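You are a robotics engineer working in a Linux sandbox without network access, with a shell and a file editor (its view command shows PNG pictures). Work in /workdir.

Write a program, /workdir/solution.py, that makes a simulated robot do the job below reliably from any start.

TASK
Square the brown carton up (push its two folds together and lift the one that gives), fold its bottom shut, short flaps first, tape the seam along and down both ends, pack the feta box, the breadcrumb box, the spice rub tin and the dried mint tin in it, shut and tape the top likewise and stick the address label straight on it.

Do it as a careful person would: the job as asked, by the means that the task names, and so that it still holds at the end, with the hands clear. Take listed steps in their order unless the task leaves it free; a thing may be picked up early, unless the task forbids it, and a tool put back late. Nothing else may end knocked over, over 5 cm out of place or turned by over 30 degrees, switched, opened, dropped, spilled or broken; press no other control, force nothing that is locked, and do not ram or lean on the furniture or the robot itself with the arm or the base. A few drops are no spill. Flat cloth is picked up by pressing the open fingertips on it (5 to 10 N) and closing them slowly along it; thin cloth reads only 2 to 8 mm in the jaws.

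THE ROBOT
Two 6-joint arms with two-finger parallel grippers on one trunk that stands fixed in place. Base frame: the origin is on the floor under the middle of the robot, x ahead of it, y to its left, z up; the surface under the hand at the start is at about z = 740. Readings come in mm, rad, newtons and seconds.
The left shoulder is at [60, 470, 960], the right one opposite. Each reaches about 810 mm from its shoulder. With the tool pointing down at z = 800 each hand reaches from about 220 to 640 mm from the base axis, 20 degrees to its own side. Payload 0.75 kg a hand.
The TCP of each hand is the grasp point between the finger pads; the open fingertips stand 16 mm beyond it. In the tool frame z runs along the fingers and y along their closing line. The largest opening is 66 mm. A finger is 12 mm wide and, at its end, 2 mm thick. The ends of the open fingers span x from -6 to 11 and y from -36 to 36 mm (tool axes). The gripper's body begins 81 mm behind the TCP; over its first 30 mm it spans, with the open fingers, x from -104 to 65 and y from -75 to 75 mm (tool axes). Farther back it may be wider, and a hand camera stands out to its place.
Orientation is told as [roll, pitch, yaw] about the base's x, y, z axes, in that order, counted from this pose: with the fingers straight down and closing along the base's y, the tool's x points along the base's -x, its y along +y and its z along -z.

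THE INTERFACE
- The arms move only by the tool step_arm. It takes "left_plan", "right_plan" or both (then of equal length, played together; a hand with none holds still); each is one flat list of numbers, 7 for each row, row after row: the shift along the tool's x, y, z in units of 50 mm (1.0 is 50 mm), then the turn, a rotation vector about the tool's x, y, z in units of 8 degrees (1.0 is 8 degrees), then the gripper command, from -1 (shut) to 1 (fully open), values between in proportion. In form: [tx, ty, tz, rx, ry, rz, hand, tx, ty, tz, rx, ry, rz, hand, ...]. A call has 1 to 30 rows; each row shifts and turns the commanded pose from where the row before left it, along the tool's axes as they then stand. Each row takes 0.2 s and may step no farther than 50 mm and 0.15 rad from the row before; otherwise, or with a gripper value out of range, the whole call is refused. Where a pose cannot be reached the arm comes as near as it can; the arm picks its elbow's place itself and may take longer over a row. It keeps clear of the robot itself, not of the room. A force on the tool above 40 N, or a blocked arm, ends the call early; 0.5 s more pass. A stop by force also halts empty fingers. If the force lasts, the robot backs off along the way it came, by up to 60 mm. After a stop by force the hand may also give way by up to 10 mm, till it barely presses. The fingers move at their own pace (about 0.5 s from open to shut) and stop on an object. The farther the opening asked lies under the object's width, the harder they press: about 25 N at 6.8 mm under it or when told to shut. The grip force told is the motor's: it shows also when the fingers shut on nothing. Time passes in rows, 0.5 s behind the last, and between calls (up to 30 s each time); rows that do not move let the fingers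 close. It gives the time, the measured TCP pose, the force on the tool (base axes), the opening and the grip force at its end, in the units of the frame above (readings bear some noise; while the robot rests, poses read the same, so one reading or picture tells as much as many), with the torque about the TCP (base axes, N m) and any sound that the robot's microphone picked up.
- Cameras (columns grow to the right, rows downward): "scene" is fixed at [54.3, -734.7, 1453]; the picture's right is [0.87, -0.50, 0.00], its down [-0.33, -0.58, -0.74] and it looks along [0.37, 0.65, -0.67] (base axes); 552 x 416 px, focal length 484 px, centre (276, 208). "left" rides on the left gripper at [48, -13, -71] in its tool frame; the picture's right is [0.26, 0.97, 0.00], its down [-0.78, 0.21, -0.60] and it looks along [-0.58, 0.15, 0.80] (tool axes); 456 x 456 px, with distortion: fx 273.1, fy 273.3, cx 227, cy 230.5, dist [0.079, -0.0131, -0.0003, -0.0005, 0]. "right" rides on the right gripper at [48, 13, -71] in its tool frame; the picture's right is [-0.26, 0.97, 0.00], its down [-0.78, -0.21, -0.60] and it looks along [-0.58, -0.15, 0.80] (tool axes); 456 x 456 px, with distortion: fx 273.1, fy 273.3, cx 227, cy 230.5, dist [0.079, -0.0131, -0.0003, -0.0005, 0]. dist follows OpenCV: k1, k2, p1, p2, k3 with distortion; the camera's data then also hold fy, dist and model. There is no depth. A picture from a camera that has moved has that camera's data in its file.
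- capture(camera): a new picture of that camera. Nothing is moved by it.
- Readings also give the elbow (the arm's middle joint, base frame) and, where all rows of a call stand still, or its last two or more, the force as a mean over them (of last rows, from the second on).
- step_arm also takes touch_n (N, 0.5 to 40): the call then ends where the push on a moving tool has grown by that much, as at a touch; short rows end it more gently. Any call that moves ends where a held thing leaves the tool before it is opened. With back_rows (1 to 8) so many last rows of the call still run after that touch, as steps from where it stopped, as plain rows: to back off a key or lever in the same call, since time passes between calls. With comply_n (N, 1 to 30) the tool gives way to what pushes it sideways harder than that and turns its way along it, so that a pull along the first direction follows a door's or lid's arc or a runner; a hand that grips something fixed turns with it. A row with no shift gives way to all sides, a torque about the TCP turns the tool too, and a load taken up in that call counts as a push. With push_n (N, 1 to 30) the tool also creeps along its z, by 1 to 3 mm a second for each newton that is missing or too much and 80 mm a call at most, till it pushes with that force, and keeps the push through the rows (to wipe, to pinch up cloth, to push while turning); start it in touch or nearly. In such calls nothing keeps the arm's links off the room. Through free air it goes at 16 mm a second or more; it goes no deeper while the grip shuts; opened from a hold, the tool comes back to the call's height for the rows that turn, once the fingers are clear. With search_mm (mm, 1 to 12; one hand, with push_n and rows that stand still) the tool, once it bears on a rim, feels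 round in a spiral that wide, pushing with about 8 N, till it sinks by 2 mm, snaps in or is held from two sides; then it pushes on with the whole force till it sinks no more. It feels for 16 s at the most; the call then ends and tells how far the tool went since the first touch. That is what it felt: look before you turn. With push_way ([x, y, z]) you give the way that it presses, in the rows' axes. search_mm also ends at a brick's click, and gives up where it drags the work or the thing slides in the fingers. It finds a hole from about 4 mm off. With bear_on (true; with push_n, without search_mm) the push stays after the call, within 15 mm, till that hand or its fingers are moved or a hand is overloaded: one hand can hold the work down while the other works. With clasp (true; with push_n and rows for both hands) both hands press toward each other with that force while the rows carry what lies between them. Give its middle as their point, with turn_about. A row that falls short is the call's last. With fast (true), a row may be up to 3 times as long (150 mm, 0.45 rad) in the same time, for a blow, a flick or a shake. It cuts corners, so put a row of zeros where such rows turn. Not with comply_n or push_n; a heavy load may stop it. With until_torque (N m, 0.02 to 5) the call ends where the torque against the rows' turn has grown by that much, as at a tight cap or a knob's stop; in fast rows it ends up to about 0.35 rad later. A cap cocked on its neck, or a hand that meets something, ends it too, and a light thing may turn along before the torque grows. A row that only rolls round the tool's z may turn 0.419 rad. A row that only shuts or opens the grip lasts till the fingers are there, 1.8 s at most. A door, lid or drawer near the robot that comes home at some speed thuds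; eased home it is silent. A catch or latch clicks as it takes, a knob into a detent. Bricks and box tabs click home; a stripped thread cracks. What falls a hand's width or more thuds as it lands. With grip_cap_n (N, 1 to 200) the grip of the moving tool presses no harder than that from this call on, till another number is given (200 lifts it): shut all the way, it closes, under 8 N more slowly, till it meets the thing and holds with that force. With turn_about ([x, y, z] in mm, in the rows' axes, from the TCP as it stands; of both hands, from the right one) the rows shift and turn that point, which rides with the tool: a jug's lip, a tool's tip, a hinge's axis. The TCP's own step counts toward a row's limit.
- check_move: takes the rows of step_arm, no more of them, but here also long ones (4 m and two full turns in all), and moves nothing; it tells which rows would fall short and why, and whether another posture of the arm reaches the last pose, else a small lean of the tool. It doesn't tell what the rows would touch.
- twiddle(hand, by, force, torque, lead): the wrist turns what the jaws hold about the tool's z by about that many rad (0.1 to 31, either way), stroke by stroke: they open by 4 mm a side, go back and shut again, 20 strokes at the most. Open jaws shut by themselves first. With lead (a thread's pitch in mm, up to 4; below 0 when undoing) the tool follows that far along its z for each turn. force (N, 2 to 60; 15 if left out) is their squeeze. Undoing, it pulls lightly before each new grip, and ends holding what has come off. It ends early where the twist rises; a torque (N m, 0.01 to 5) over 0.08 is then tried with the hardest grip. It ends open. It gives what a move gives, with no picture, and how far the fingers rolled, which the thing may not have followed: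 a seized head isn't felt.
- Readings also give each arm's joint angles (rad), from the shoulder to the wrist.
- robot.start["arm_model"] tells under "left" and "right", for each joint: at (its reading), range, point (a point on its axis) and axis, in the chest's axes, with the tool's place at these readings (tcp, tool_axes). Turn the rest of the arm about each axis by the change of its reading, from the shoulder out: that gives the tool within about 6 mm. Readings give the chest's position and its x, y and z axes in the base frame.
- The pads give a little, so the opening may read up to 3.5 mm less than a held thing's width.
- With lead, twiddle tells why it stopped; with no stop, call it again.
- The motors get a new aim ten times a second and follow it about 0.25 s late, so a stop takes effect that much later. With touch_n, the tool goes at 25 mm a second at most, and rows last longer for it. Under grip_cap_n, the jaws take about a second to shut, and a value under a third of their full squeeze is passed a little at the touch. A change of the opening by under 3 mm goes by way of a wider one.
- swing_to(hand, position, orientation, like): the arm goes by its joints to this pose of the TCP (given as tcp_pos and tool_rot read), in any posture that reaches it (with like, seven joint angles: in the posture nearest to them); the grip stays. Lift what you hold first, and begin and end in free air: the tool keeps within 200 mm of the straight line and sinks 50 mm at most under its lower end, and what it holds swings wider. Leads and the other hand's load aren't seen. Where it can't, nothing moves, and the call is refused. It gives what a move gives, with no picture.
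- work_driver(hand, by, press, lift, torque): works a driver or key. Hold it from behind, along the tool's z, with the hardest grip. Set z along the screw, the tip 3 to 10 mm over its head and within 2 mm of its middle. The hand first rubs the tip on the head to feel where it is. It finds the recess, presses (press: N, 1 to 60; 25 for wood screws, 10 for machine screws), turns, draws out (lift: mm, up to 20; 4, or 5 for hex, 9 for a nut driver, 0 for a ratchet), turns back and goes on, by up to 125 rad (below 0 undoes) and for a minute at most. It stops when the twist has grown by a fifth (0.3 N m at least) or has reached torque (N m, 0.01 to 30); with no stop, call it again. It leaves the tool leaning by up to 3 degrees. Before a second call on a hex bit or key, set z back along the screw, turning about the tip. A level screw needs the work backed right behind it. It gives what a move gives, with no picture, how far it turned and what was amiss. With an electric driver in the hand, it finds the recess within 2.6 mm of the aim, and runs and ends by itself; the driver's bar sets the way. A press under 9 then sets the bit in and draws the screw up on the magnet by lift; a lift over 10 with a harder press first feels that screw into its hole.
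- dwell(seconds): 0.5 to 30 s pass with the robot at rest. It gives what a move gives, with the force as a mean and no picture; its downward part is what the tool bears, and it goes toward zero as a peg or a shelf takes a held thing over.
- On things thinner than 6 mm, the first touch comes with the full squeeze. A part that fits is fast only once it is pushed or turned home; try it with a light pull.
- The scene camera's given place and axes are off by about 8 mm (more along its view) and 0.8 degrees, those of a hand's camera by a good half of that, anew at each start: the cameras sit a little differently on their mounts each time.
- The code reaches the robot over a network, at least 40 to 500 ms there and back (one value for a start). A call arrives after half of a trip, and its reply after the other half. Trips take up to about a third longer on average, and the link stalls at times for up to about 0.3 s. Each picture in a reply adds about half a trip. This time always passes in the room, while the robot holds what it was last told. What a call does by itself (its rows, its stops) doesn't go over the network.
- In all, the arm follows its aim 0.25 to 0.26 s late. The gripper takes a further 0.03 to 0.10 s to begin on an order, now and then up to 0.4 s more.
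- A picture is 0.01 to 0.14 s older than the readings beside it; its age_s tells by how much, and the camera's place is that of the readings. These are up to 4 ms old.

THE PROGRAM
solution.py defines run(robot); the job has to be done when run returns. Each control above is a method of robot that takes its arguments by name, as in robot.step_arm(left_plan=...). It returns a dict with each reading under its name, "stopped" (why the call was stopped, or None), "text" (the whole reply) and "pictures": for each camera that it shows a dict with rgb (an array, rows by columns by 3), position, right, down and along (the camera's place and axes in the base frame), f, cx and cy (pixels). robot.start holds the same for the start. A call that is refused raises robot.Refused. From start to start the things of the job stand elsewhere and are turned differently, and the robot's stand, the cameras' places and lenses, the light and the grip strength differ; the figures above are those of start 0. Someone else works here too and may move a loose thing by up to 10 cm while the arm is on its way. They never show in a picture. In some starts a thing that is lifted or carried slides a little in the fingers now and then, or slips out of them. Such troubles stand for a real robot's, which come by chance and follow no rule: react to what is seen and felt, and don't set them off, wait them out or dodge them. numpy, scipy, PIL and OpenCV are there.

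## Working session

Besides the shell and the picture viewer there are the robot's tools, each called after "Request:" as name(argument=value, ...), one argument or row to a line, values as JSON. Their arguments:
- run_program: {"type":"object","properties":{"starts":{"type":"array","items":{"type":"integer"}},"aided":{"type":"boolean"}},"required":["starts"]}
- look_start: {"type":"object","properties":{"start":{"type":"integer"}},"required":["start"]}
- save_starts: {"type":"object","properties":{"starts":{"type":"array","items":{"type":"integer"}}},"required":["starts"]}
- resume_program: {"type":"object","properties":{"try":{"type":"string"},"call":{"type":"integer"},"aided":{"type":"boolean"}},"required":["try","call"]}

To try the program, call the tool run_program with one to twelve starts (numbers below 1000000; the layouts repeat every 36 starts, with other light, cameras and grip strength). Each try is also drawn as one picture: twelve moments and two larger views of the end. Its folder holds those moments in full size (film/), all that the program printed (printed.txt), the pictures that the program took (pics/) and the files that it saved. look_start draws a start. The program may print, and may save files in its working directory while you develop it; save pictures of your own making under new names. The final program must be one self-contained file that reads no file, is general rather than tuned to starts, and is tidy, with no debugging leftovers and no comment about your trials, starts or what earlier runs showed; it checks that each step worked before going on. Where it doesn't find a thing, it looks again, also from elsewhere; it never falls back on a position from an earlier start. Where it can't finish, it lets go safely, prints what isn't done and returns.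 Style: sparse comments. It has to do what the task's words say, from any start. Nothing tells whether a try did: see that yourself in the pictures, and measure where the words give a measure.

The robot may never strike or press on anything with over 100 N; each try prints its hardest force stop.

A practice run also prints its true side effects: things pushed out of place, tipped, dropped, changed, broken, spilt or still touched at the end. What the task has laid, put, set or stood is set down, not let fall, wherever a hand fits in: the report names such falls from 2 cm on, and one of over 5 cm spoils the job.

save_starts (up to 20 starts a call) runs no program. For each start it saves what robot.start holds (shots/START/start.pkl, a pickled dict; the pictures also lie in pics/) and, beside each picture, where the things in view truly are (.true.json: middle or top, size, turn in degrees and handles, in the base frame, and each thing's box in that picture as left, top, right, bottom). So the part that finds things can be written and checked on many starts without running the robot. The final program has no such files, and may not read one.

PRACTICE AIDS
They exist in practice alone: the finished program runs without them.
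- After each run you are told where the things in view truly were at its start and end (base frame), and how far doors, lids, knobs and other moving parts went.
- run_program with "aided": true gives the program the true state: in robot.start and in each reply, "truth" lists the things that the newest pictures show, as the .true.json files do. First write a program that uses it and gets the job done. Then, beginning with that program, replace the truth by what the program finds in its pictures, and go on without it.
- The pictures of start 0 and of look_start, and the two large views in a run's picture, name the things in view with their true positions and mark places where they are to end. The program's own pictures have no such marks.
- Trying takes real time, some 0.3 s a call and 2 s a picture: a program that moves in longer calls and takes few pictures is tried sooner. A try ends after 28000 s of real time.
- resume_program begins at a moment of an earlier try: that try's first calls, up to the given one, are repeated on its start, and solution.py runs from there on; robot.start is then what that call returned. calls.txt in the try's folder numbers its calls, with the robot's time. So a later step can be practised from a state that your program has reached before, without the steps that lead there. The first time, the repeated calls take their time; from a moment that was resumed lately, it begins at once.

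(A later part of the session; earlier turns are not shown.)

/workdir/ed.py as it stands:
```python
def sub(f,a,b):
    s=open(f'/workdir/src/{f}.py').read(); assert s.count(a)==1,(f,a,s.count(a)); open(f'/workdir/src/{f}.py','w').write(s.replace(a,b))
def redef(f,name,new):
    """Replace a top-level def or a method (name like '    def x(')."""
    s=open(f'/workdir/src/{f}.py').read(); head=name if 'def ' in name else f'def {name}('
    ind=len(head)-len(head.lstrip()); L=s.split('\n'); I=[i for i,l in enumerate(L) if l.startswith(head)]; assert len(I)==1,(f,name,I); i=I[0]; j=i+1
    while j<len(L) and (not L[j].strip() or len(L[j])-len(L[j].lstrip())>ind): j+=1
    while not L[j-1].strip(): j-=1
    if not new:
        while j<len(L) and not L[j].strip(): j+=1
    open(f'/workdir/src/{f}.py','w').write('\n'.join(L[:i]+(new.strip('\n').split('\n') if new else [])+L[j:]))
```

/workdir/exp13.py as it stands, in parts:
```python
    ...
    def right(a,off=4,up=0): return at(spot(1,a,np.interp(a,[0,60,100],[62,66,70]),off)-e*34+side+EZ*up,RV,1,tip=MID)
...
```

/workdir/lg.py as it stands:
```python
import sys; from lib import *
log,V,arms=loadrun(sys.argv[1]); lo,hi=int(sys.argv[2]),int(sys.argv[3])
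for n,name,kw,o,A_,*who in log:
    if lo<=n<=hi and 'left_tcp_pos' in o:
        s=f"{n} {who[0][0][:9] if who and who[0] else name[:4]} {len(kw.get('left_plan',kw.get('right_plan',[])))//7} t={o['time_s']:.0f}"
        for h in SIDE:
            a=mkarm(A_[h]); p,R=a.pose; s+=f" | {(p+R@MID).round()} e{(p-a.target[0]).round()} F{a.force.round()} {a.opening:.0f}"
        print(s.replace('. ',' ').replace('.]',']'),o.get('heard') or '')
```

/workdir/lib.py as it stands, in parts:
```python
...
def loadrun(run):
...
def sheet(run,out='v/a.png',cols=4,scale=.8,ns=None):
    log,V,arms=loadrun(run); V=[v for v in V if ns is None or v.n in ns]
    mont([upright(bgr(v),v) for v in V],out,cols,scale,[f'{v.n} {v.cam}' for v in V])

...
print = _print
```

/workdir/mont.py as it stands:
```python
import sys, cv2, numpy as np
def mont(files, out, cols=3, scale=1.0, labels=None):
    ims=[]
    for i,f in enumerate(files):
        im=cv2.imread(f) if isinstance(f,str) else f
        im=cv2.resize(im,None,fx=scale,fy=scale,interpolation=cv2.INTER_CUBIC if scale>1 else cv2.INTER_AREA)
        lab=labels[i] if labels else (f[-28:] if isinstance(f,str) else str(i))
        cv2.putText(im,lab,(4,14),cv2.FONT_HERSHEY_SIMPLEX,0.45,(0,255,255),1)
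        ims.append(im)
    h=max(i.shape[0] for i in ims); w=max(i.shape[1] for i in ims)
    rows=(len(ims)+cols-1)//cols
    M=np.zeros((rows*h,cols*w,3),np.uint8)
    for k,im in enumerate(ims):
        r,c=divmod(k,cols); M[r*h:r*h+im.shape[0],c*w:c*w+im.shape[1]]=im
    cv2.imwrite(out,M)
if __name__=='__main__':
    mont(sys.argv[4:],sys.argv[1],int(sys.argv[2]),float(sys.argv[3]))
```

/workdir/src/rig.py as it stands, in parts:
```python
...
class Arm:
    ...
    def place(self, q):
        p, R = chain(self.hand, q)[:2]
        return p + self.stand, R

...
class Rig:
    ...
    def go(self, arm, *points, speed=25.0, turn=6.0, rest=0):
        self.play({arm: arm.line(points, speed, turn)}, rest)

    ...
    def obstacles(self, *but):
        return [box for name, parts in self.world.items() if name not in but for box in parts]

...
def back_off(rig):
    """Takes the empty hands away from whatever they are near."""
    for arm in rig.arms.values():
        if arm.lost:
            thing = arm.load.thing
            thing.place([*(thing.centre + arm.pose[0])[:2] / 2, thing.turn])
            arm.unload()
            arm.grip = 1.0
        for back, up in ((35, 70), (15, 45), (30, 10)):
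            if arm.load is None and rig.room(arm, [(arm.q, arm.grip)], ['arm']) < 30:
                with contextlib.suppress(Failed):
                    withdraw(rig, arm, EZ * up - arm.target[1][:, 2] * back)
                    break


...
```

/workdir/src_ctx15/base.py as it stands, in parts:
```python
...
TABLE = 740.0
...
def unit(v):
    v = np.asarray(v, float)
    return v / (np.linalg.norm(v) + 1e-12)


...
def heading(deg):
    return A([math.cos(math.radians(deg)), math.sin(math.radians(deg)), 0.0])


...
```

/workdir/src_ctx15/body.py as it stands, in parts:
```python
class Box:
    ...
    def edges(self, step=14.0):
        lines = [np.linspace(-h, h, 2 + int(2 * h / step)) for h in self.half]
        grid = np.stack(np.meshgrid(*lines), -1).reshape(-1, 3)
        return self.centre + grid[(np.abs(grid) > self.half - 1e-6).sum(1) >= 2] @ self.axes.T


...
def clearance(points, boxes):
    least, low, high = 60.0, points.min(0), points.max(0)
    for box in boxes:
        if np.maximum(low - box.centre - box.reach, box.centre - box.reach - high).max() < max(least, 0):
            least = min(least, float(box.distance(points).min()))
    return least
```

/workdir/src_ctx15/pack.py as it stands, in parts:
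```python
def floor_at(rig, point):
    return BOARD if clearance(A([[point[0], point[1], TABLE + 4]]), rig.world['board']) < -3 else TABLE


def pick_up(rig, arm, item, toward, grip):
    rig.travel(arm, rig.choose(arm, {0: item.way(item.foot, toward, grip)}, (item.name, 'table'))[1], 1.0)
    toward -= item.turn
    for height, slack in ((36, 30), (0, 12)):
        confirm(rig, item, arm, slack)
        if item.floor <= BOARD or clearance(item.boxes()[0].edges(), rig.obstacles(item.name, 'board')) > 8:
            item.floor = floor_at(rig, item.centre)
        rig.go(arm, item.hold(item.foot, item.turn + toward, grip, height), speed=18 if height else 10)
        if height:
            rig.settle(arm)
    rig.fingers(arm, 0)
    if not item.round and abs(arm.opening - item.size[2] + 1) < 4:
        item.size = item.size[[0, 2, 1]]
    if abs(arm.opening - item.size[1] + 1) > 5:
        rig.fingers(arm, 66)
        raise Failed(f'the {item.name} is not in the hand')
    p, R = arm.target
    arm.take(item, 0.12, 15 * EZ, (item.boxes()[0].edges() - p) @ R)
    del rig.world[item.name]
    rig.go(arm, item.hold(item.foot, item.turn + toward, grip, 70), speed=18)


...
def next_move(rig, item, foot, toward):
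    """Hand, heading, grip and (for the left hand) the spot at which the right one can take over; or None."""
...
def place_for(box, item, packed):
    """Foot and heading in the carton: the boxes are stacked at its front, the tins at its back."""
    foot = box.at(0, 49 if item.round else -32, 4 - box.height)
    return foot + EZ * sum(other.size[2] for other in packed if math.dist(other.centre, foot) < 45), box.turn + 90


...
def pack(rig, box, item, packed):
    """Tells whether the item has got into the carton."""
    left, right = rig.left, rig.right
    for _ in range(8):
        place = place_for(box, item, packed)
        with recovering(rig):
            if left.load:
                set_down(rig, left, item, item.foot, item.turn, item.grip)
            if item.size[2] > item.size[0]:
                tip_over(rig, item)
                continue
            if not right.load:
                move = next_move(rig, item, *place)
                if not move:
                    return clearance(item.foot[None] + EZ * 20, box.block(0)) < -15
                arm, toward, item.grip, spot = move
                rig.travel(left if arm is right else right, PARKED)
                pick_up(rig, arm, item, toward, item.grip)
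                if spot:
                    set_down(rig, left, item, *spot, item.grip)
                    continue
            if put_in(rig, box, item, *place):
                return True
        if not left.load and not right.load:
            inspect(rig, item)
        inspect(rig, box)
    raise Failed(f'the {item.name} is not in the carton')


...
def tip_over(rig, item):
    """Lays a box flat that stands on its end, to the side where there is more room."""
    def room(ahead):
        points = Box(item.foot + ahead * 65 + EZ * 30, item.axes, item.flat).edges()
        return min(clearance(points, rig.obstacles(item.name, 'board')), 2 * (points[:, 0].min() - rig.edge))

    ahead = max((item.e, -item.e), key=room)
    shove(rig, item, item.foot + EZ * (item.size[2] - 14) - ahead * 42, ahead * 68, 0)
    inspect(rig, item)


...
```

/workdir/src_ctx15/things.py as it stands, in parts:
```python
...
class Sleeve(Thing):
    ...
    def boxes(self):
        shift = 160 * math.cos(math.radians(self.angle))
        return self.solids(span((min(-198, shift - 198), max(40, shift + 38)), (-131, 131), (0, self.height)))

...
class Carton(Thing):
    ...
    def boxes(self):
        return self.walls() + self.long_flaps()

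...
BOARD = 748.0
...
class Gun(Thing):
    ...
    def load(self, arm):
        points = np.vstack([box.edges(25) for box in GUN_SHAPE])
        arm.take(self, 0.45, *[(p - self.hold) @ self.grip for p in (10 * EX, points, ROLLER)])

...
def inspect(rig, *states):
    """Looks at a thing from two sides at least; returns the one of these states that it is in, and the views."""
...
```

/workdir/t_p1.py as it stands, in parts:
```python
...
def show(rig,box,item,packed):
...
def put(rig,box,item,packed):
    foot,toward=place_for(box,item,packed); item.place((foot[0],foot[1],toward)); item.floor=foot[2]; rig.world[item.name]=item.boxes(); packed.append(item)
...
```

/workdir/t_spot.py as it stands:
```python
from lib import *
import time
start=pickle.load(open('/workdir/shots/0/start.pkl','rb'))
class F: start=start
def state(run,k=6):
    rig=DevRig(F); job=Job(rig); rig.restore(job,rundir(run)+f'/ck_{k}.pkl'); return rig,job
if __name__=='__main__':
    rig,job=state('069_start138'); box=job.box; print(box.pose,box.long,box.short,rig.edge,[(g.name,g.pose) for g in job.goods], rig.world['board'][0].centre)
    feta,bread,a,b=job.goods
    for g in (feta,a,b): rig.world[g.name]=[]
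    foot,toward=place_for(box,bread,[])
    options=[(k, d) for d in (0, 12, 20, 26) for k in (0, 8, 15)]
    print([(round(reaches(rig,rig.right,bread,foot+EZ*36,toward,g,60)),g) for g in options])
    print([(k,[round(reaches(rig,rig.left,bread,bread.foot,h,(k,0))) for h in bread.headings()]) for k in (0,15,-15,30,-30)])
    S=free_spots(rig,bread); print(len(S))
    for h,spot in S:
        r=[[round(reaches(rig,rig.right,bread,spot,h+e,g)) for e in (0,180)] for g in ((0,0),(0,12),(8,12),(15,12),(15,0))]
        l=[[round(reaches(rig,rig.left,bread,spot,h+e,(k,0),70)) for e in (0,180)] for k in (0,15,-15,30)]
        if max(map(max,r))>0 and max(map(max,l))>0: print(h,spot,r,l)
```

```bash
cd /workdir; awk '/^D5@/{f=1} f' runs/074_start205/notes.txt | grep -v back_off | head -40; python3 lg.py 074_start207 460 475; grep -h "SOUND" runs/0[67]*/notes.txt | grep -v draw_tape | awk '{$1="";print}' | sort | uniq -c | sort -rn | head -20; sed -n '/^D0@/,/^D1@/p' runs/074_start200/notes.txt; cat src/square.py
```

```text
D5@241/574s
244 see feta box 1 0.97 [447. 239.  87.] mv=1 err=4,0,-0.6
246 see feta box 1 0.95 [447. 241.  88.] mv=2 err=4,2,-0.2
257 see feta box 1 0.78 [296.  17.  44.] mv=5 err=1,3,-0.8
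262 see feta box 1 0.70 [372. -15.  51.] mv=87 err=13,-6,5.6
266 see feta box 1 0.87 [363.  -6.  45.] mv=17 err=4,3,-0.4
Trouble: the feta box does not show where it was
271 see feta box 2 0.72 [361.  -8.  45.] mv=0 err=2,1,-0.4
275 see carton 2 0.39 [ 384. -220.  -54.] mv=0 err=-0,1,-0.3 [-3.0, 0.0] [-54.0, -60.0] -52 -55 0 0
278 see breadcrumb box 1 0.79 [351. 243.  87.] mv=3 err=4,0,-0.6
283 see breadcrumb box 1 0.85 [351. 244.  87.] mv=1 err=4,1,-0.6
298 see breadcrumb box 1 0.87 [271.  15. 270.] mv=4 err=1,3,0.0
303 see breadcrumb box 1 0.87 [271.  15. 270.] mv=1 err=1,3,0.4
322 see spice rub tin 1 0.89 [442. 130.   0.] mv=1 err=3,1,0.0
325 see spice rub tin 1 0.86 [442. 131.   0.] mv=1 err=3,2,0.0
336 see spice rub tin 1 0.81 [272.  33.  60.] mv=5 err=0,4,0.0
338 see spice rub tin 1 0.77 [272.  31.  60.] mv=2 err=1,2,0.0
356 see dried mint tin 1 0.91 [347. 135.   0.] mv=2 err=4,2,0.0
358 see dried mint tin 1 0.91 [346. 135.   0.] mv=1 err=3,2,0.0
369 see dried mint tin 1 0.83 [272.  32.  60.] mv=4 err=2,2,0.0
371 see dried mint tin 1 0.77 [272.  32.  60.] mv=0 err=2,2,0.0
389 see feta box 2 0.72 [361.  -8.  45.] mv=0 err=2,1,-0.4
393 see feta box 2 0.71 [363.  -6.  44.] mv=0 err=4,3,-1.5
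397 see feta box 2 0.68 [362.  -7.  49.] mv=0 err=3,2,3.8
401 see feta box 2 0.68 [363.  -7.  47.] mv=0 err=4,2,2.2
405 see feta box 2 0.69 [362.  -8.  48.] mv=0 err=3,1,3.0
409 see feta box 2 0.71 [362.  -8.  45.] mv=0 err=3,1,0.0
411 see feta box 2 0.71 [362.  -8.  44.] mv=0 err=3,1,-1.5
415 see feta box 2 0.66 [362.  -8.  45.] mv=0 err=3,1,-0.4
415 FAILED the feta box is out of reach ['fill', 'pack_all']
460 aim_gun 1 t=970 | [ 351 -169  845] e[-2  4 -7] F[ 1  0 24] 66 | [ 499 -344 1064] e[-1  1 -2] F[-7 -2 -6] 22 
462 start_tap 8 t=973 | [ 351 -169  845] e[-2  4 -7] F[-0  1 25] 66 | [ 496 -342  971] e[-3  0 -4] F[ 1  0 -0] 22 
463 start_tap 1 t=974 | [ 351 -169  845] e[-2  4 -7] F[ 0  0 24] 66 | [ 498 -342  972] e[-1  0 -3] F[-7 -1 -6] 22 
464 start_tap 1 t=975 | [ 351 -169  845] e[-2  4 -7] F[ 0  0 24] 66 | [ 500 -342  976] e[ 0 -0  1] F[ 3  2 -9] 22 
465 start_tap 7 t=977 | [ 351 -169  845] e[-2  4 -7] F[ 0  1 25] 66 | [ 480 -321  972] e[-5  3 -3] F[12 -3 -4] 22 rip, snap, rip
466 start_tap 6 t=979 | [ 351 -169  845] e[-2  4 -7] F[-0 -0 25] 66 | [ 483 -319 1013] e[-3  6  3] F[ 7 -2 -7] 22 snap, rip
467 cross_edg 17 t=984 | [ 351 -169  845] e[-2  4 -7] F[ 0  0 26] 66 | [ 457 -291 1039] e[-6  2  6] F[ 8  0 14] 22 rip
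468 draw_tape 9 t=986 | [ 351 -169  845] e[-2  4 -7] F[-0  1 24] 66 | [ 411 -232 1037] e[-5 -1  4] F[ 6  1 13] 22 rip, rip
469 pin_aside 7 t=988 | [ 350 -174  884] e[-3 -1  1] F[ 0  1 -4] 66 | [ 409 -232 1037] e[-7 -1  4] F[ 5  1 14] 22 
470 pin_aside 15 t=992 | [ 395 -136  880] e[-0 -1  2] F[-8 10  0] 0 | [ 409 -232 1037] e[-7 -1  5] F[ 4 -0 12] 22 
471 pin_aside 1 t=993 | [ 394 -134  877] e[-1  1 -1] F[ 2 -2  2] 0 | [ 409 -232 1037] e[-7 -1  5] F[ 5  0 13] 22 
472 pin_aside 4 t=995 | [ 393 -132  845] e[-1  4 -8] F[-1  1 20] 0 | [ 409 -232 1037] e[-7 -1  5] F[ 4  1 12] 22 
473 draw_tape 18 t=999 | [ 393 -132  845] e[-2  3 -7] F[ 1 -0 24] 0 | [ 324 -108 1035] e[0 1 3] F[ 0 -7  8] 22 rip, rip, rip
474 draw_tape 4 t=1001 | [ 393 -132  845] e[-2  3 -7] F[ 1 -1 23] 0 | [ 315  -95 1034] e[0 2 3] F[ 0 -6  8] 22 rip
475 draw_tape 1 t=1002 | [ 393 -132  846] e[-2  3 -7] F[ 1 -1 23] 0 | [ 307  -88 1024] e[-4  5 -7] F[-1 -2 -4] 22 
      9  SOUND ['start_tape'] snap, rip
      8  SOUND ['start_tape'] rip, snap, rip
      4  SOUND ['tear_off'] snap
      4  SOUND ['cross_edge'] snap, rip
      2  SOUND ['start_tape'] snap, rip, snap, rip
      1  SOUND ['start_tape'] snap, rip, rip
      1  SOUND ['start_tape'] rip, snap, rip, snap, rip
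      1  SOUND ['set_down'] thud, thud
      1  SOUND ['set_down'] thud
      1  SOUND ['exp_tape'] snap, rip
      1  SOUND ['exp_tape'] snap
D0@33/51s
35 see tape gun 1 0.91 [ 428. -505.  -22.] mv=3 err=4,-1,0.2
39 see tape gun 1 0.85 [ 427. -505.  -22.] mv=1 err=3,-1,0.2
53 see tape gun 1 0.90 [ 430. -732.   -6.] mv=3 err=5,-2,0.1
Trouble: the fold did not give
68 back_off
75 see carton 2 0.31 [ 454. -203.  -88.] mv=0 err=-1,1,1.5 0 2
Trouble: the fold did not give
91 back_off
93 STOP ['withdraw']
101 see carton 2 0.30 [ 453. -180.  -87.] mv=0 err=-2,1,0.8 0 2
129 see carton 2 0.20 [ 422. -295.  -85.] mv=0 err=1,4,2.1 91 92
D1@130/232s
def room_for(rig, *things):
    """Least clearance of the carton, in any of these places, from everything else."""
    return clearance(np.vstack([box.edges(20) for thing in things for box in thing.boxes()]), rig.obstacles('carton'))


def spare(rig, arm, stops):
    return min(9.0, rig.rate(arm, stops, ('carton', 'table', 'arm'))[0])


def between(first, last, angle=0.0):
    steps = 2 + int(max(math.dist(first.pose[:2], last.pose[:2]) / 25, abs(first.turn - last.turn) / 6))
    return [Sleeve(pose, angle) for pose in np.linspace(first.pose, last.pose, steps)]


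def behind_fold(sleeve, hold, gap=0.0, up=2.0, force=0.0, down=0.0):
    """The shut left hand on the table behind the left fold; hold is its lean, heading and roll."""
    R = lean(hold[0], heading(sleeve.turn + hold[1]), hold[2])
    return at(sleeve.at(-198 - gap, 0, up), R, SHUT, sleeve.e * force - EZ * down, MID)


def on_fold(sleeve, tilt, angle, gap=0.0, up=0.0, force=0.0, along=0.0):
    """The open right hand on the right fold, which swings round the foot of its wall."""
    spoke, ahead = (sleeve.axes @ rot(EY, -a) @ EX for a in (angle, angle + 90))
    R = lean(np.interp(angle, [60, 90, 160], [tilt, 15, 5]), -sleeve.e)
    return at(sleeve.at(36, 0, 3.7 + up) + spoke * (161 + gap), R, grip_for(56), ahead * along - spoke * force)


def squaring_ends(rig):
    """Places with room to bend the carton over, each with the left hand's hold there; the best first."""
    ends = []
    for x, y, turn in ((405, -95, -86), (405, -122, -86), (375, -135, -80), (395, -148, -80), (340, -150, -72), (350, -172, -75), (315, -175, -65), (305, -198, -62)):
        end = Sleeve((*(A([x, y]) + 198 * heading(turn)[:2]), turn), 50)
        ways = {hold: [behind_fold(end, hold, *gap) for gap in ((0, 2), (25, 17), (70, 140))] for hold in itertools.product((44, 50), (5, 20, -10), [-90])}
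        score, hold = max(((spare(rig, rig.left, way), hold) for hold, way in ways.items()), key=lambda pair: pair[0])
        ends.append((min(score, room_for(rig, end)), end, hold))
    return sorted(ends, key=lambda entry: -entry[0])


def squaring_plan(rig, sleeve, ends, least):
    """How the carton can be squared from where it lies: score, left hold, right tilt, end place and left hold there."""
    angle = max(2, sleeve.angle)
    holds = [(k, h, -90) for k in ((35, 40, 29) if angle < 55 else (46,)) for h in (20, 5, 35, -10)]
    holds = [(spare(rig, rig.left, [behind_fold(sleeve, hold, 12, 60), behind_fold(sleeve, hold, 11, -1)]), hold) for hold in holds]
    score, hold = max(holds, key=lambda pair: pair[0])
    best = least - 0.1, None
    for limit, end, last in ends:
        limit = min(limit, score)
        if limit > best[0]:
            limit = min(limit, room_for(rig, *between(sleeve, end, max(50, angle))[1:]))
        if limit > best[0]:
            limit = min(limit, spare(rig, rig.left, [behind_fold(sleeve, hold), behind_fold(end, last)]))
        for tilt in (25, 16) if limit > best[0] else ():
            arc = [on_fold(sleeve, tilt, angle, 10, 60), on_fold(sleeve, tilt, angle, 10, -4), on_fold(sleeve, tilt, max(50, angle))]
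            arc += [on_fold(end, tilt, a) for a in (50, 90, 136)]
            best = max(best, (min(limit, spare(rig, rig.right, arc)), (hold, tilt, end, last)), key=lambda pair: pair[0])
    return best


def press_way(rig, arm, path, spots):
    """A way for the hand to press on one of the spots of the flat carton while it follows the path; or None."""
    tools = [(k, -65, roll) for k in (35, 40) for roll in (0, -90)] if arm is rig.left else [(0, 20, 0), (20, 20, 0)]
    for (k, h, roll), spot in itertools.product(tools, spots):
        points, R = [flat.at(*spot, 10) for flat in path], lean(k, heading(h), roll)
        way = [at(b, R, SHUT, 3 * unit(b - a) - 8 * EZ, UNDER) for a, b in zip(points[:1] + points, points)]
        way = [Stop(way[0].p + EZ * 45, R, SHUT), *way]
        if spare(rig, arm, way) > 6:
            return way


def drag(rig, sleeve, goal, ways):
    for arm, way in ways.items():
        rig.travel(arm, rig.choose(arm, {0: way})[1], SHUT)
    rig.settle(*ways, tolerance=2.0)
    for stops in (lambda way: way[1:2], lambda way: way[2:], lambda way: [Stop(way[-1].p + EZ * 45, way[-1].R)]):
        if len(ways) == 2:
            rig.both(list(zip(stops(ways[rig.left]), stops(ways[rig.right]))), 8)
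        else:
            rig.go(rig.right, *stops(ways[rig.right]), speed=8)
    sleeve.place(goal.pose)


def better_place(rig, sleeve, ends, good):
    """A place where the flat carton can be squared, or one nearer to that, and ways for the hands to drag it there."""
    def effort(first, last):
        return math.dist(first.pose[:2], last.pose[:2]) + 2 * abs(first.turn - last.turn)

    def ways_to(goal, spots):
        path, ways = between(sleeve, goal), {}
        for arm in spots if room_for(rig, *path) > least else ():
            ways[arm] = press_way(rig, arm, path, spots[arm])
            if not ways[arm]:
                return None
        return ways and (goal, ways)

    turns = [sleeve.turn] + [sleeve.turn + wrap(turn - sleeve.turn) for turn in range(-100, -51, 12)]
    goals = [Sleeve((x, y, turn)) for x in range(370, 471, 20) for y in range(-390, -189, 20) for turn in turns]
    goals = (g for g in sorted(goals, key=lambda g: effort(sleeve, g))
             if g.at(-198, 0, 0)[0] > max(290, rig.edge + 20) and room_for(rig, g) > 12 and squaring_plan(rig, g, ends, good)[1])
    goals, least = list(itertools.islice(goals, 24)), min(6.0, room_for(rig, sleeve) - 2)
    two = {rig.left: [(x, y) for x in (-160, -100) for y in (-70, 0, 70, -105, 105)], rig.right: [(140, 40), (140, -40), (60, -60)]}
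    moves = [(goal, two) for goal in goals]
    steps = []
    for way, length in itertools.product(range(0, 360, 15), (20, 40, 65, 90)):
        ahead, goal = heading(way - sleeve.turn)[:2], Sleeve(sleeve.pose + heading(way) * length)
        steps += [(goal, two), (goal, {rig.right: [ahead / np.abs(ahead / (170, 108)).max()]})]
    for turn in (-24, -16, -8, 8, 16, 24):
        goal = Sleeve((*(sleeve.at(-130, 0, 0) + 130 * heading(sleeve.turn + turn))[:2], sleeve.turn + turn))
        steps.append((goal, {rig.right: [(170, 0)]}))
    if goals:
        moves += sorted(steps, key=lambda step: min(effort(step[0], goal) for goal in goals))
    return next(filter(None, (ways_to(*move) for move in moves if move[0].pose[0] > 330)), None)


def open_sleeve(rig, sleeve, plan, offsets):
    """Pushes the folds together, lifts the right one and bends the walls over, so that they stay square."""
    left, right = rig.left, rig.right
    (hold, tilt, end, last), first = plan, max(2, sleeve.angle)
    for arm, way in ((left, [behind_fold(sleeve, hold, 12, 60), behind_fold(sleeve, hold), behind_fold(end, last)]),
                     (right, [on_fold(sleeve, tilt, first, 10, 60), *[on_fold(end, tilt, a) for a in (50, 90, 136)]])):
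        rig.travel(arm, rig.choose(arm, {0: way})[1], way[0].grip)
    view = rig.look(right)
    here, elsewhere = (sleeve.find([view], reach)[1] for reach in (16, 130))
    if elsewhere > max(here + 0.06, sleeve.sure):
        raise Failed('the carton has been moved')
    rig.world['carton'] = sleeve.solids(span((-198, 198), (-131, 131), (0, 170)))
    rig.both([(behind_fold(sleeve, hold, 11, 12), on_fold(sleeve, tilt, first, 10, 6))], 15)
    rig.settle(left, right, tolerance=1.5)
    depth = np.interp(math.dist(right.target[0][:2], shoulder('right')[:2]), [280, 380], [7.5, 11])
    rig.both([(behind_fold(sleeve, hold, 10, -2, 0, 5), on_fold(sleeve, tilt, first, 10, -depth if first < 10 else 3))], 4)
    low, high = (max(-5, (arm.pose[0] + arm.pose[1] @ tip)[2] - TABLE) for arm, tip in ((left, MID + EY * 2), (right, UNDER)))
    if max(low, high * (first < 10)) > 6:
        raise Failed('a hand has come down on the carton')
    high = high * (first < 10) + next(offsets) - 0.3

    def pair(where, hold, angle, force=None):
        force = force or np.interp(angle, [10, 25, 35, 50, 70, 85], [14, 10, 7, 4, 5, 9])
        stop, up = on_fold(where, tilt, angle, 0, high, force, 2.3), np.interp(angle, [30, 50], [0, 5])
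        return behind_fold(where, hold, -up / math.tan(math.radians(angle)), low + 2 + up, -stop.push @ where.e), stop

    rig.go(right, on_fold(sleeve, tilt, first, 7, high), speed=3)
    rig.settle(right, tolerance=0.7)
    rig.both([(behind_fold(sleeve, hold, 0, low - 1, force, 2.5), on_fold(sleeve, tilt, first, 0, high, force))
              for force in (5, np.interp(first, [10, 35], [14, 7]))], 4)
    rig.both([pair(sleeve, hold, first + a) for a in (2, 4, 6)], 4)
    half = max(50, first + 6)
    for angles in np.split(np.linspace(first + 8, half, 11), [4]):
        rig.both([pair(sleeve, hold, a) for a in angles], 12)
        if np.linalg.norm(right.miss) > 12:
            raise Failed('the fold did not give')
    slide, sleeve.angle = between(sleeve, end), half
    rig.both([pair(where, mix, half) for where, mix in zip(slide, np.linspace(hold, last, len(slide)))], 12)
    sleeve.place(end.pose)
    rig.both([pair(end, last, a) for a in np.linspace(half, 85, 10)], 12)
    rig.both([pair(end, last, 88, 20)], 4)
    rig.go(left, behind_fold(end, last, 14, low + 7), speed=2)
    sleeve.angle = SQUARE
    rig.world['carton'] = sleeve.boxes()
    rig.go(left, behind_fold(end, last, 25, 17), behind_fold(end, last, 70, 140))
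    rig.travel(left, PARKED)
    rig.go(right, *[on_fold(end, tilt, a, 0, high, np.interp(a, [85, 100, 120, 160], [20, 16, 9, 5]), 2.3) for a in range(91, 137, 3)], speed=10)
    rig.call('dwell', seconds=7)
    rig.go(right, *[on_fold(end, tilt, a, np.interp(a, [92, 120], [1.5, 0]), high, np.interp(a, [112, 120], [0, 3])) for a in range(132, 91, -4)], speed=8)
    withdraw(rig, right, end.e * 60 + EZ * 30)


def square_up(rig, sleeve):
    offsets = itertools.cycle((0, -1.2, 1.2, 0, -2.4, 2.4))
    for _ in range(12):
        ends = squaring_ends(rig)
        good = min(7.0, ends[0][0] - 0.5)
        score, plan = squaring_plan(rig, sleeve, ends, good - 7)
        move = better_place(rig, sleeve, ends, good) if score < good - 2 and sleeve.angle < 10 else None
        with recovering(rig):
            if move:
                drag(rig, sleeve, *move)
            elif plan:
                open_sleeve(rig, sleeve, plan, offsets)
        inspect(rig, sleeve)
        if sleeve.angle == SQUARE:
            return
    raise Failed('the carton does not square up')
```

```bash
cd /workdir && grep -H "SOUND \['start_tape" runs/0[67]*/notes.txt | sed 's/runs.//; s/.notes.txt//' ; cat > t_g.py <<'E'
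from lib import *
log,V,arms=loadrun('074_start207')
print([(v.n,v.cam,v.who) for v in V if v.n>455])
ns=[v.n for v in V if v.n>476 and v.who==['view_ends']]+[v.n for v in V if v.cam=='scene' and v.n>476][:1]
sheet('074_start207',ns=ns,cols=3,scale=1.3)
E
python3 t_g.py
```

```text
063_start29:486 SOUND ['start_tape'] rip, snap, rip
063_start29:487 SOUND ['start_tape'] snap, rip, rip
063_start29:546 SOUND ['start_tape'] rip, snap, rip
063_start29:547 SOUND ['start_tape'] snap, rip
063_start29:606 SOUND ['start_tape'] rip, snap, rip
063_start29:607 SOUND ['start_tape'] snap, rip
063_start29:668 SOUND ['start_tape'] rip, snap, rip, snap, rip
063_start29:669 SOUND ['start_tape'] snap, rip
063_start29:732 SOUND ['start_tape'] snap, rip
063_start29:791 SOUND ['start_tape'] rip, snap, rip
063_start29:792 SOUND ['start_tape'] snap, rip
063_start3:621 SOUND ['start_tape'] rip, snap, rip
063_start3:622 SOUND ['start_tape'] snap, rip
063_start3:736 SOUND ['start_tape'] snap, rip, snap, rip
063_start3:794 SOUND ['start_tape'] snap, rip, snap, rip
066_start15:519 SOUND ['start_tape'] rip, snap, rip
066_start15:520 SOUND ['start_tape'] snap, rip
068_start81:461 SOUND ['start_tape'] rip, snap, rip
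068_start81:462 SOUND ['start_tape'] snap, rip
074_start207:465 SOUND ['start_tape'] rip, snap, rip
074_start207:466 SOUND ['start_tape'] snap, rip
[(459, 'left', ['aim_gun']), (461, 'left', ['aim_gun']), (494, 'right', ['bring_gun']), (498, 'left', ['inspect']), (499, 'right', ['inspect']), (501, 'left', ['view_ends']), (503, 'right', ['view_ends']), (504, 'scene', ['scene']), (507, 'left', ['locate']), (517, 'right', ['locate']), (537, 'left', ['inspect']), (538, 'right', ['inspect']), (539, 'scene', ['scene']), (540, 'scene', ['scene'])]
```

View /workdir/v/a.png

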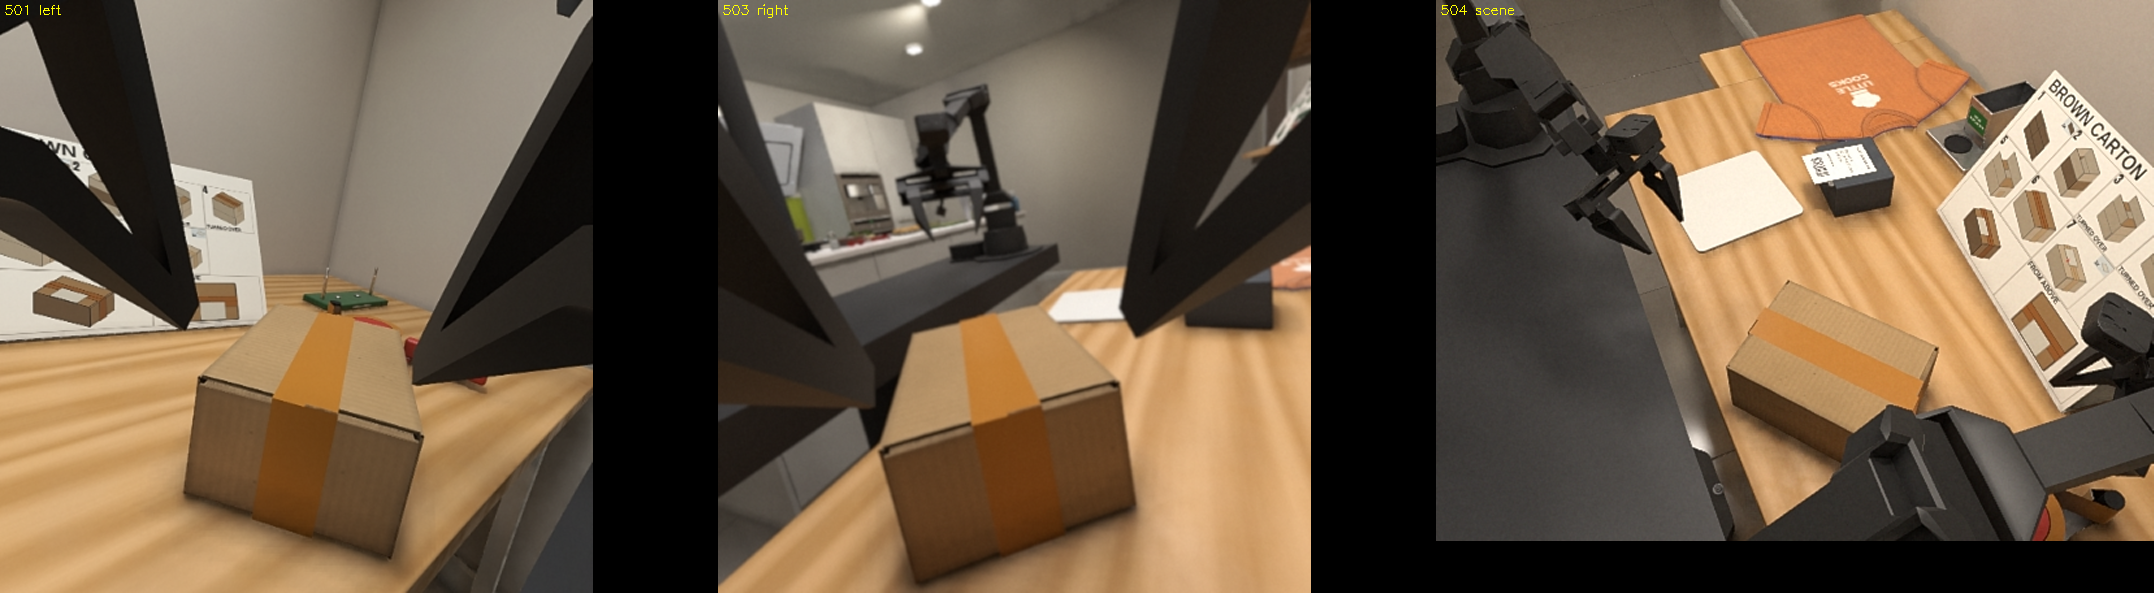

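```bash
cd /workdir && cat > t_p3.py <<'E'
from t_p1 import *
rig,job=state('074_start205'); box=job.box; feta,bread,a,b=job.goods; P=[]
feta.place((362,-8,45)); feta.floor=BOARD; rig.world[feta.name]=feta.boxes()
for g in (bread,a,b): put(rig,box,g,P)
print(box.pose, rig.world['board'][0].centre, floor_at(rig,feta.centre), job.label.pose)
show(rig,box,feta,P)
item=feta
for length, way in itertools.product((25, 45, 70), (90, -90, 0, 180, 45, -45, 135, -135)):
    shift, there = heading(item.turn + way) * length, copy.copy(item)
    there.place(item.pose + shift)
    path = item.boxes()[0].edges() + np.linspace(0, 1, 5)[:, None, None] * shift
    room = [clearance(points, rig.obstacles(item.name, 'board')) for points in path]
    print(length,way,there.pose,floor_at(rig, there.centre + unit(shift) * 15), np.round(room), (lambda m:m and (m[0].hand,*m[1:]))(next_move(rig, there, *place_for(box, item, P))))
E
python3 t_p3.py
```

```text
[ 383.75 -220.25  -53.5 ] [395.99 188.06 744.  ] 740.0 [583.05  59.81  -0.38]
feta box place [ 358.03 -239.28  784.  ] 36.5
 rated [((0, 0), 20), ((8, 0), 10), ((15, 0), -1), ((0, 12), 20), ((8, 12), 17), ((15, 12), 6), ((0, 20), 20), ((8, 20), 19), ((15, 20), 10), ((0, 26), 18), ((8, 26), 19), ((15, 26), 14)]
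 ease [((0, 0), 43), ((8, 0), 32), ((15, 0), 22), ((0, 12), 44), ((8, 12), 33), ((15, 12), 23), ((0, 20), 45), ((8, 20), 34), ((15, 20), 24), ((0, 26), 46), ((8, 26), 34), ((15, 26), 24)]
 left [(0, [0, 0]), (15, [-2, 0]), (-15, [0, -2]), (30, [-3, -2]), (-30, [-2, -3])]
 right [((0, 0), [0, 0]), ((0, 12), [0, -1]), ((0, 20), [-1, -2]), ((0, 26), [-1, -2])]
 move (<lib.Arm object at 0x7fec66248410>, 45.0, (15, 20), None)
25 90 [344.32   9.68  45.  ] 740.0 [33. 39. 45. 51. 57.] ('right', 45.0, (0, 0), None)
25 -90 [379.68 -25.68  45.  ] 740.0 [33. 26. 20. 14.  8.] None
25 0 [379.68   9.68  45.  ] 740.0 [33. 33. 35. 36. 39.] ('left', 45.0, (-30, 0), (array([300.,  15., 740.]), 45))
25 180 [344.32 -25.68  45.  ] 740.0 [33. 32. 31. 30. 29.] None
25 45 [362.  17.  45.] 740.0 [33. 38. 43. 48. 53.] ('right', 45.0, (0, 0), None)
25 -45 [387.  -8.  45.] 740.0 [33. 29. 25. 22. 20.] None
25 135 [337.  -8.  45.] 740.0 [33. 36. 40. 44. 47.] ('right', 45.0, (0, 12), None)
25 -135 [362. -33.  45.] 740.0 [33. 28. 23. 17. 12.] None
45 90 [330.18  23.82  45.  ] 740.0 [33. 44. 55. 60. 60.] ('right', 45.0, (0, 0), None)
45 -90 [393.82 -39.82  45.  ] 740.0 [33. 21. 10. -1.  1.] None
45 0 [393.82  23.82  45.  ] 740.0 [33. 34. 38. 43. 51.] ('right', 45.0, (15, 26), None)
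45 180 [330.18 -39.82  45.  ] 740.0 [33. 31. 29. 28. 26.] None
45 45 [362.  37.  45.] 740.0 [33. 42. 51. 60. 60.] ('right', 45.0, (8, 0), None)
45 -45 [407.  -8.  45.] 740.0 [33. 26. 21. 19. 24.] None
45 135 [317.  -8.  45.] 740.0 [33. 39. 46. 53. 59.] ('right', 45.0, (0, 0), None)
45 -135 [362. -53.  45.] 740.0 [33. 24. 14.  5. -2.] None
70 90 [312.5  41.5  45. ] 740.0 [33. 50. 60. 60. 60.] ('right', 45.0, (0, 0), None)
70 -90 [411.5 -57.5  45. ] 740.0 [33. 15. -2.  2. -1.] None
70 0 [411.5  41.5  45. ] 740.0 [33. 36. 44. 56. 60.] ('left', 45.0, (0, 0), (array([300.,  15., 740.]), 45))
70 180 [312.5 -57.5  45. ] 740.0 [33. 30. 27. 25. 22.] None
70 45 [362.  62.  45.] 740.0 [33. 47. 60. 60. 60.] ('right', 45.0, (15, 20), None)
70 -45 [432.  -8.  45.] 740.0 [33. 23. 19. 29. 41.] None
70 135 [292.  -8.  45.] 740.0 [33. 43. 53. 60. 60.] ('right', 45.0, (0, 0), None)
70 -135 [362. -78.  45.] 740.0 [33. 18.  4.  0.  2.] None
```

```bash
cd /workdir && cat > e1.py <<'E'
from ed import *
sub('pack','''def pick_up(rig, arm, item, toward, grip):''','''def ground(rig, item):
    """Settles what the item stands on: the table, the board, or else another item."""
    if item.floor <= BOARD or clearance(item.boxes()[0].edges(), rig.obstacles(item.name, 'board')) > 8:
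        item.floor = floor_at(rig, item.centre)
    rig.world[item.name] = item.boxes()


def find_again(rig, item):
    inspect(rig, item)
    ground(rig, item)


def pick_up(rig, arm, item, toward, grip):''')
sub('pack','''        if item.floor <= BOARD or clearance(item.boxes()[0].edges(), rig.obstacles(item.name, 'board')) > 8:
            item.floor = floor_at(rig, item.centre)
        rig.go(''','''        ground(rig, item)
        rig.go(''')
sub('pack','''not right.load:
            inspect(rig, item)''','''not right.load:
            find_again(rig, item)''')
sub('pack','''ahead * 68, 0)
    inspect(rig, item)''','''ahead * 68, 0)
    find_again(rig, item)''')
sub('pack','''        with contextlib.suppress(Failed):
            inspect(rig, item)''','''        with contextlib.suppress(Failed):
            find_again(rig, item)''')
sub('pack','''        room = [clearance(points, rig.obstacles(item.name, 'board')) for points in path]
''','''        room = [clearance(points, rig.obstacles(item.name, 'board' if item.floor > TABLE else None)) for points in path]
''')
E
python3 e1.py; python3 lg.py 074_start200 60 115; python3 - <<'E'
import pickle
L=pickle.load(open('/workdir/runs/074_start200/log.pkl','rb'))['log']
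for l in L:
    if l[0]==93: print(l[3]['text'][:600])
E
```

```text
60 open_slee 1 t=109 | [465  27 752] e[ 0 -0  0] F[-6  4  4] 0 | [ 452 -392  753] e[-0  0 -0] F[ 7 -0 -5] 56 
61 open_slee 5 t=110 | [463  27 738] e[-2  0 -0] F[-4  5 11] 0 | [ 451 -393  739] e[-1  0  3] F[-5 -1  8] 56 
62 open_slee 3 t=112 | [463  27 738] e[-1  0  0] F[-5  7 15] 0 | [ 451 -391  745] e[-1 -2  1] F[ 7 -1 -5] 56 
63 open_slee 1 t=112 | [463  27 738] e[-1  0  0] F[-5  7 14] 0 | [ 449 -389  742] e[-3  1 -1] F[-6  0  3] 56 
64 open_slee 1 t=113 | [463  27 738] e[-1  0  0] F[-6  6 14] 0 | [ 450 -388  742] e[-2  1 -2] F[-3  0  2] 56 
65 open_slee 1 t=114 | [463  27 738] e[-1  0  0] F[-5  8 13] 0 | [ 454 -391  747] e[ 2 -1  3] F[ 1 -0 -5] 56 
66 open_slee 5 t=116 | [465  15 738] e[ 0 -2  3] F[-5 18  7] 0 | [ 456 -377  748] e[3 6 5] F[ -5 -10   3] 56 
67 open_slee 6 t=118 | [451  -3 750] e[-13 -20  11] F[ 3 -2 -5] 0 | [ 454 -364  765] e[ 1 17  5] F[ 6  1 -5] 56 
68 open_slee 4 t=119 | [451  -2 749] e[-13 -18  10] F[ 5 -6 -4] 0 | [ 451 -357  800] e[-1 14  1] F[-2 -0 -5] 56 
70 withdraw 10 t=122 | [452  34 838] e[-1 -0  0] F[ 6 -6 -4] 0 | [ 452 -356  801] e[-0 15  2] F[-0  0 -4] 56 
71 withdraw 10 t=124 | [451  34 838] e[-2  1  0] F[ 5 -5 -4] 0 | [ 455 -386  901] e[3 0 1] F[-2  1 -4] 56 
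72 run_route 13 t=127 | [451  35 838] e[-2  1  1] F[ 4 -6 -2] 0 | [ 344 -248 1068] e[-0 -1 -2] F[ 1 -0 -5] 66 
73 run_route 13 t=131 | [ 337   -9 1025] e[-0  1  1] F[ 1  0 -4] 66 | [ 343 -247 1070] e[-0  0  0] F[ 2  0 -2] 66 
76 run_route 13 t=137 | [448   7 800] e[-1  1  0] F[ 1 -2  3] 0 | [ 344 -247 1071] e[-0  0  2] F[ 2  0 -2] 66 
77 run_route 13 t=140 | [448  10 797] e[-0  3 -3] F[ 2 -1  2] 0 | [ 460 -414  805] e[ 0  0 -2] F[ 3 -0  3] 56 
79 open_slee 4 t=142 | [448   7 752] e[-1  1  0] F[-5  5  3] 0 | [ 460 -416  753] e[ 0 -2 -0] F[1 1 2] 56 
80 open_slee 1 t=142 | [448   6 752] e[-0  1  0] F[-5  5  4] 0 | [ 458 -415  752] e[-1 -0 -2] F[-6  1  2] 56 
81 open_slee 1 t=143 | [448   6 752] e[-0  1  0] F[-4  4  4] 0 | [ 458 -413  753] e[-2  1 -0] F[-7  1  2] 56 
82 open_slee 1 t=144 | [448   6 752] e[-0  1  0] F[-3  4  4] 0 | [ 459 -415  754] e[-0 -0  1] F[ 3  0 -4] 56 
83 open_slee 5 t=146 | [445   5 739] e[-3  0  1] F[-8 11 14] 0 | [ 461 -416  739] e[ 2 -1  2] F[-8 -0  7] 55 
84 open_slee 3 t=147 | [445   5 739] e[-3  0  1] F[-8 10 13] 0 | [ 463 -412  744] e[ 3 -0  2] F[ 7 -1 -5] 56 
85 open_slee 1 t=148 | [445   5 738] e[-3  0  0] F[-9  9 13] 0 | [ 459 -411  743] e[-0  1  1] F[ 7 -1 -3] 56 
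86 open_slee 1 t=148 | [445   5 738] e[-3  0  0] F[-7  8 13] 0 | [ 459 -412  741] e[-0  0 -1] F[-4 -0  3] 56 
87 open_slee 1 t=149 | [445   5 738] e[-3  0  0] F[-7  9 13] 0 | [ 458 -411  740] e[-2  0 -3] F[-4 -0  0] 56 
88 open_slee 5 t=151 | [451  -5 739] e[ 3 -0  2] F[-9 26 10] 0 | [ 455 -403  739] e[-4  1 -3] F[  6 -16   2] 56 
89 open_slee 6 t=152 | [449  -6 739] e[ 1 -1 -1] F[ 7  8 -7] 0 | [ 458 -403  761] e[-2  0  2] F[  6 -16  -4] 56 
90 open_slee 4 t=154 | [449  -6 739] e[ 0 -0 -1] F[ 7  6 -5] 0 | [ 457 -399  797] e[-2 -6 -0] F[ -2 -15  -3] 56 
91 open_slee 7 t=156 | [458   5 739] e[ 9 14 -6] F[-2 19 -2] 0 | [ 463 -373  863] e[  4 -25   3] F[ -3 -24   3] 56 
93 withdraw 8 t=158 | [441  25 739] e[0 0 0] F[-5  5  2] 0 | [ 459 -353  865] e[0 0 0] F[-2 -0 -1] 56 
94 withdraw 5 t=159 | [445  33 803] e[6 1 6] F[ 9 -4 -6] 0 | [ 460 -359  864] e[ 1 -5 -0] F[-2 -5  0] 56 
95 withdraw 8 t=162 | [444  30 810] e[ 5 -2 12] F[ 4 -4 -4] 0 | [ 458 -367  976] e[-1  1 10] F[-0  2 -4] 56 
96 run_route 12 t=165 | [444  30 811] e[ 5 -2 13] F[ 5 -3 -4] 0 | [ 337 -267 1074] e[-1 -2  5] F[5 3 2] 66 
97 run_route 0 t=165 | [444  30 811] e[ 5 -2 13] F[ 3 -3 -3] 0 | [ 336 -266 1073] e[-2 -1  4] F[-4 -2 -2] 66 
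98 run_route 12 t=168 | [ 334  -29 1037] e[-2  0 12] F[-0 -1 -4] 66 | [ 336 -266 1073] e[-2 -1  4] F[-3 -2 -1] 66 
99 run_route 0 t=169 | [ 335  -28 1035] e[-2  1 11] F[-5  7 -3] 66 | [ 336 -266 1073] e[-2 -1  4] F[-3 -1 -0] 66 
102 run_route 14 t=176 | [442  30 800] e[-1 -0 -0] F[ 1 -1  3] 0 | [ 337 -266 1074] e[-1 -1  4] F[-3 -1 -1] 66 
103 run_route 13 t=179 | [440  31 796] e[-3  1 -4] F[ 1 -1  2] 0 | [ 463 -393  807] e[-1 -2  0] F[ 2 -0  2] 56 
105 open_slee 4 t=181 | [442  30 751] e[-1  1 -1] F[-4  4  4] 0 | [ 464 -393  755] e[ 1 -2  1] F[ 2 -1  3] 56 
106 open_slee 1 t=182 | [444  28 752] e[ 1 -1  0] F[-3  4  4] 0 | [ 464 -391  753] e[ 0  0 -1] F[ 3 -1  4] 56 
107 open_slee 5 t=183 | [443  28 739] e[-1  0  1] F[-8 12 15] 0 | [ 462 -390  738] e[-2  1  2] F[-15  -1  13] 55 
108 open_slee 3 t=184 | [443  28 739] e[-1  0  1] F[-8  9 12] 0 | [ 463 -387  745] e[-1  1  1] F[ 7 -1 -5] 56 
109 open_slee 1 t=185 | [443  28 739] e[-1  0  1] F[-8 10 11] 0 | [ 461 -387  743] e[-2  1 -1] F[-7  2  2] 56 
110 open_slee 1 t=186 | [443  28 739] e[-1  0  1] F[-8 10 11] 0 | [ 465 -389  745] e[ 1 -1  1] F[ 2 -1 -3] 56 
111 open_slee 1 t=187 | [443  28 739] e[ 0 -0  1] F[-8  9 12] 0 | [ 464 -389  745] e[ 1 -1  0] F[ 2 -0  2] 56 
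112 open_slee 5 t=188 | [445  17 739] e[ 1 -1  2] F[-2 18  5] 0 | [ 461 -381  744] e[-2  0 -1] F[  0 -16   2] 56 
113 open_slee 6 t=190 | [444  17 739] e[ 0 -1 -1] F[ 7  7 -6] 0 | [ 461 -380  760] e[-2 -1 -1] F[ -1 -14  -3] 56 
114 open_slee 4 t=192 | [442  16 739] e[-2 -2 -1] F[ 2  9 -5] 0 | [ 462 -369  801] e[-1  0  2] F[  1 -11  -4] 56 
115 open_slee 7 t=194 | [445  14 744] e[ 1  0 -1] F[-1  5 -6] 0 | [ 459 -325  864] e[-1 -1  2] F[-1 -5 -2] 56 
time_s: 157.8
left_tcp_pos: [444.1, 29.3, 757.2]
left_tool_rot: [-0.543, 0.021, 0.419]
left_contact_force: [-4.8, 4.9, 1.5]
left_torque: [0.05, 0.12, -0.1]
left_opening: 0.0
left_gripper_force: 25.0
left_joint angles: [0.784, 0.817, 0.0, 1.457, 0.532, 0.414, 0.768]
left_elbow: [244.1, 286.8, 1122.2]
right_tcp_pos: [462.5, -358.5, 892.7]
right_tool_rot: [0.04, -0.517, 1.448]
right_contact_force: [-2.4, -0.1, -0.7]
right_torque: [0.02, -0.17, -0.13]
right_opening: 55.8
right_gripper_force: 0.1
right_joint angles: [0.031, 0.304, 0.0, 1.84, 0.607, 1.047, -1.752]
right_elbow: [206.1, -465.1, 1228.0
```

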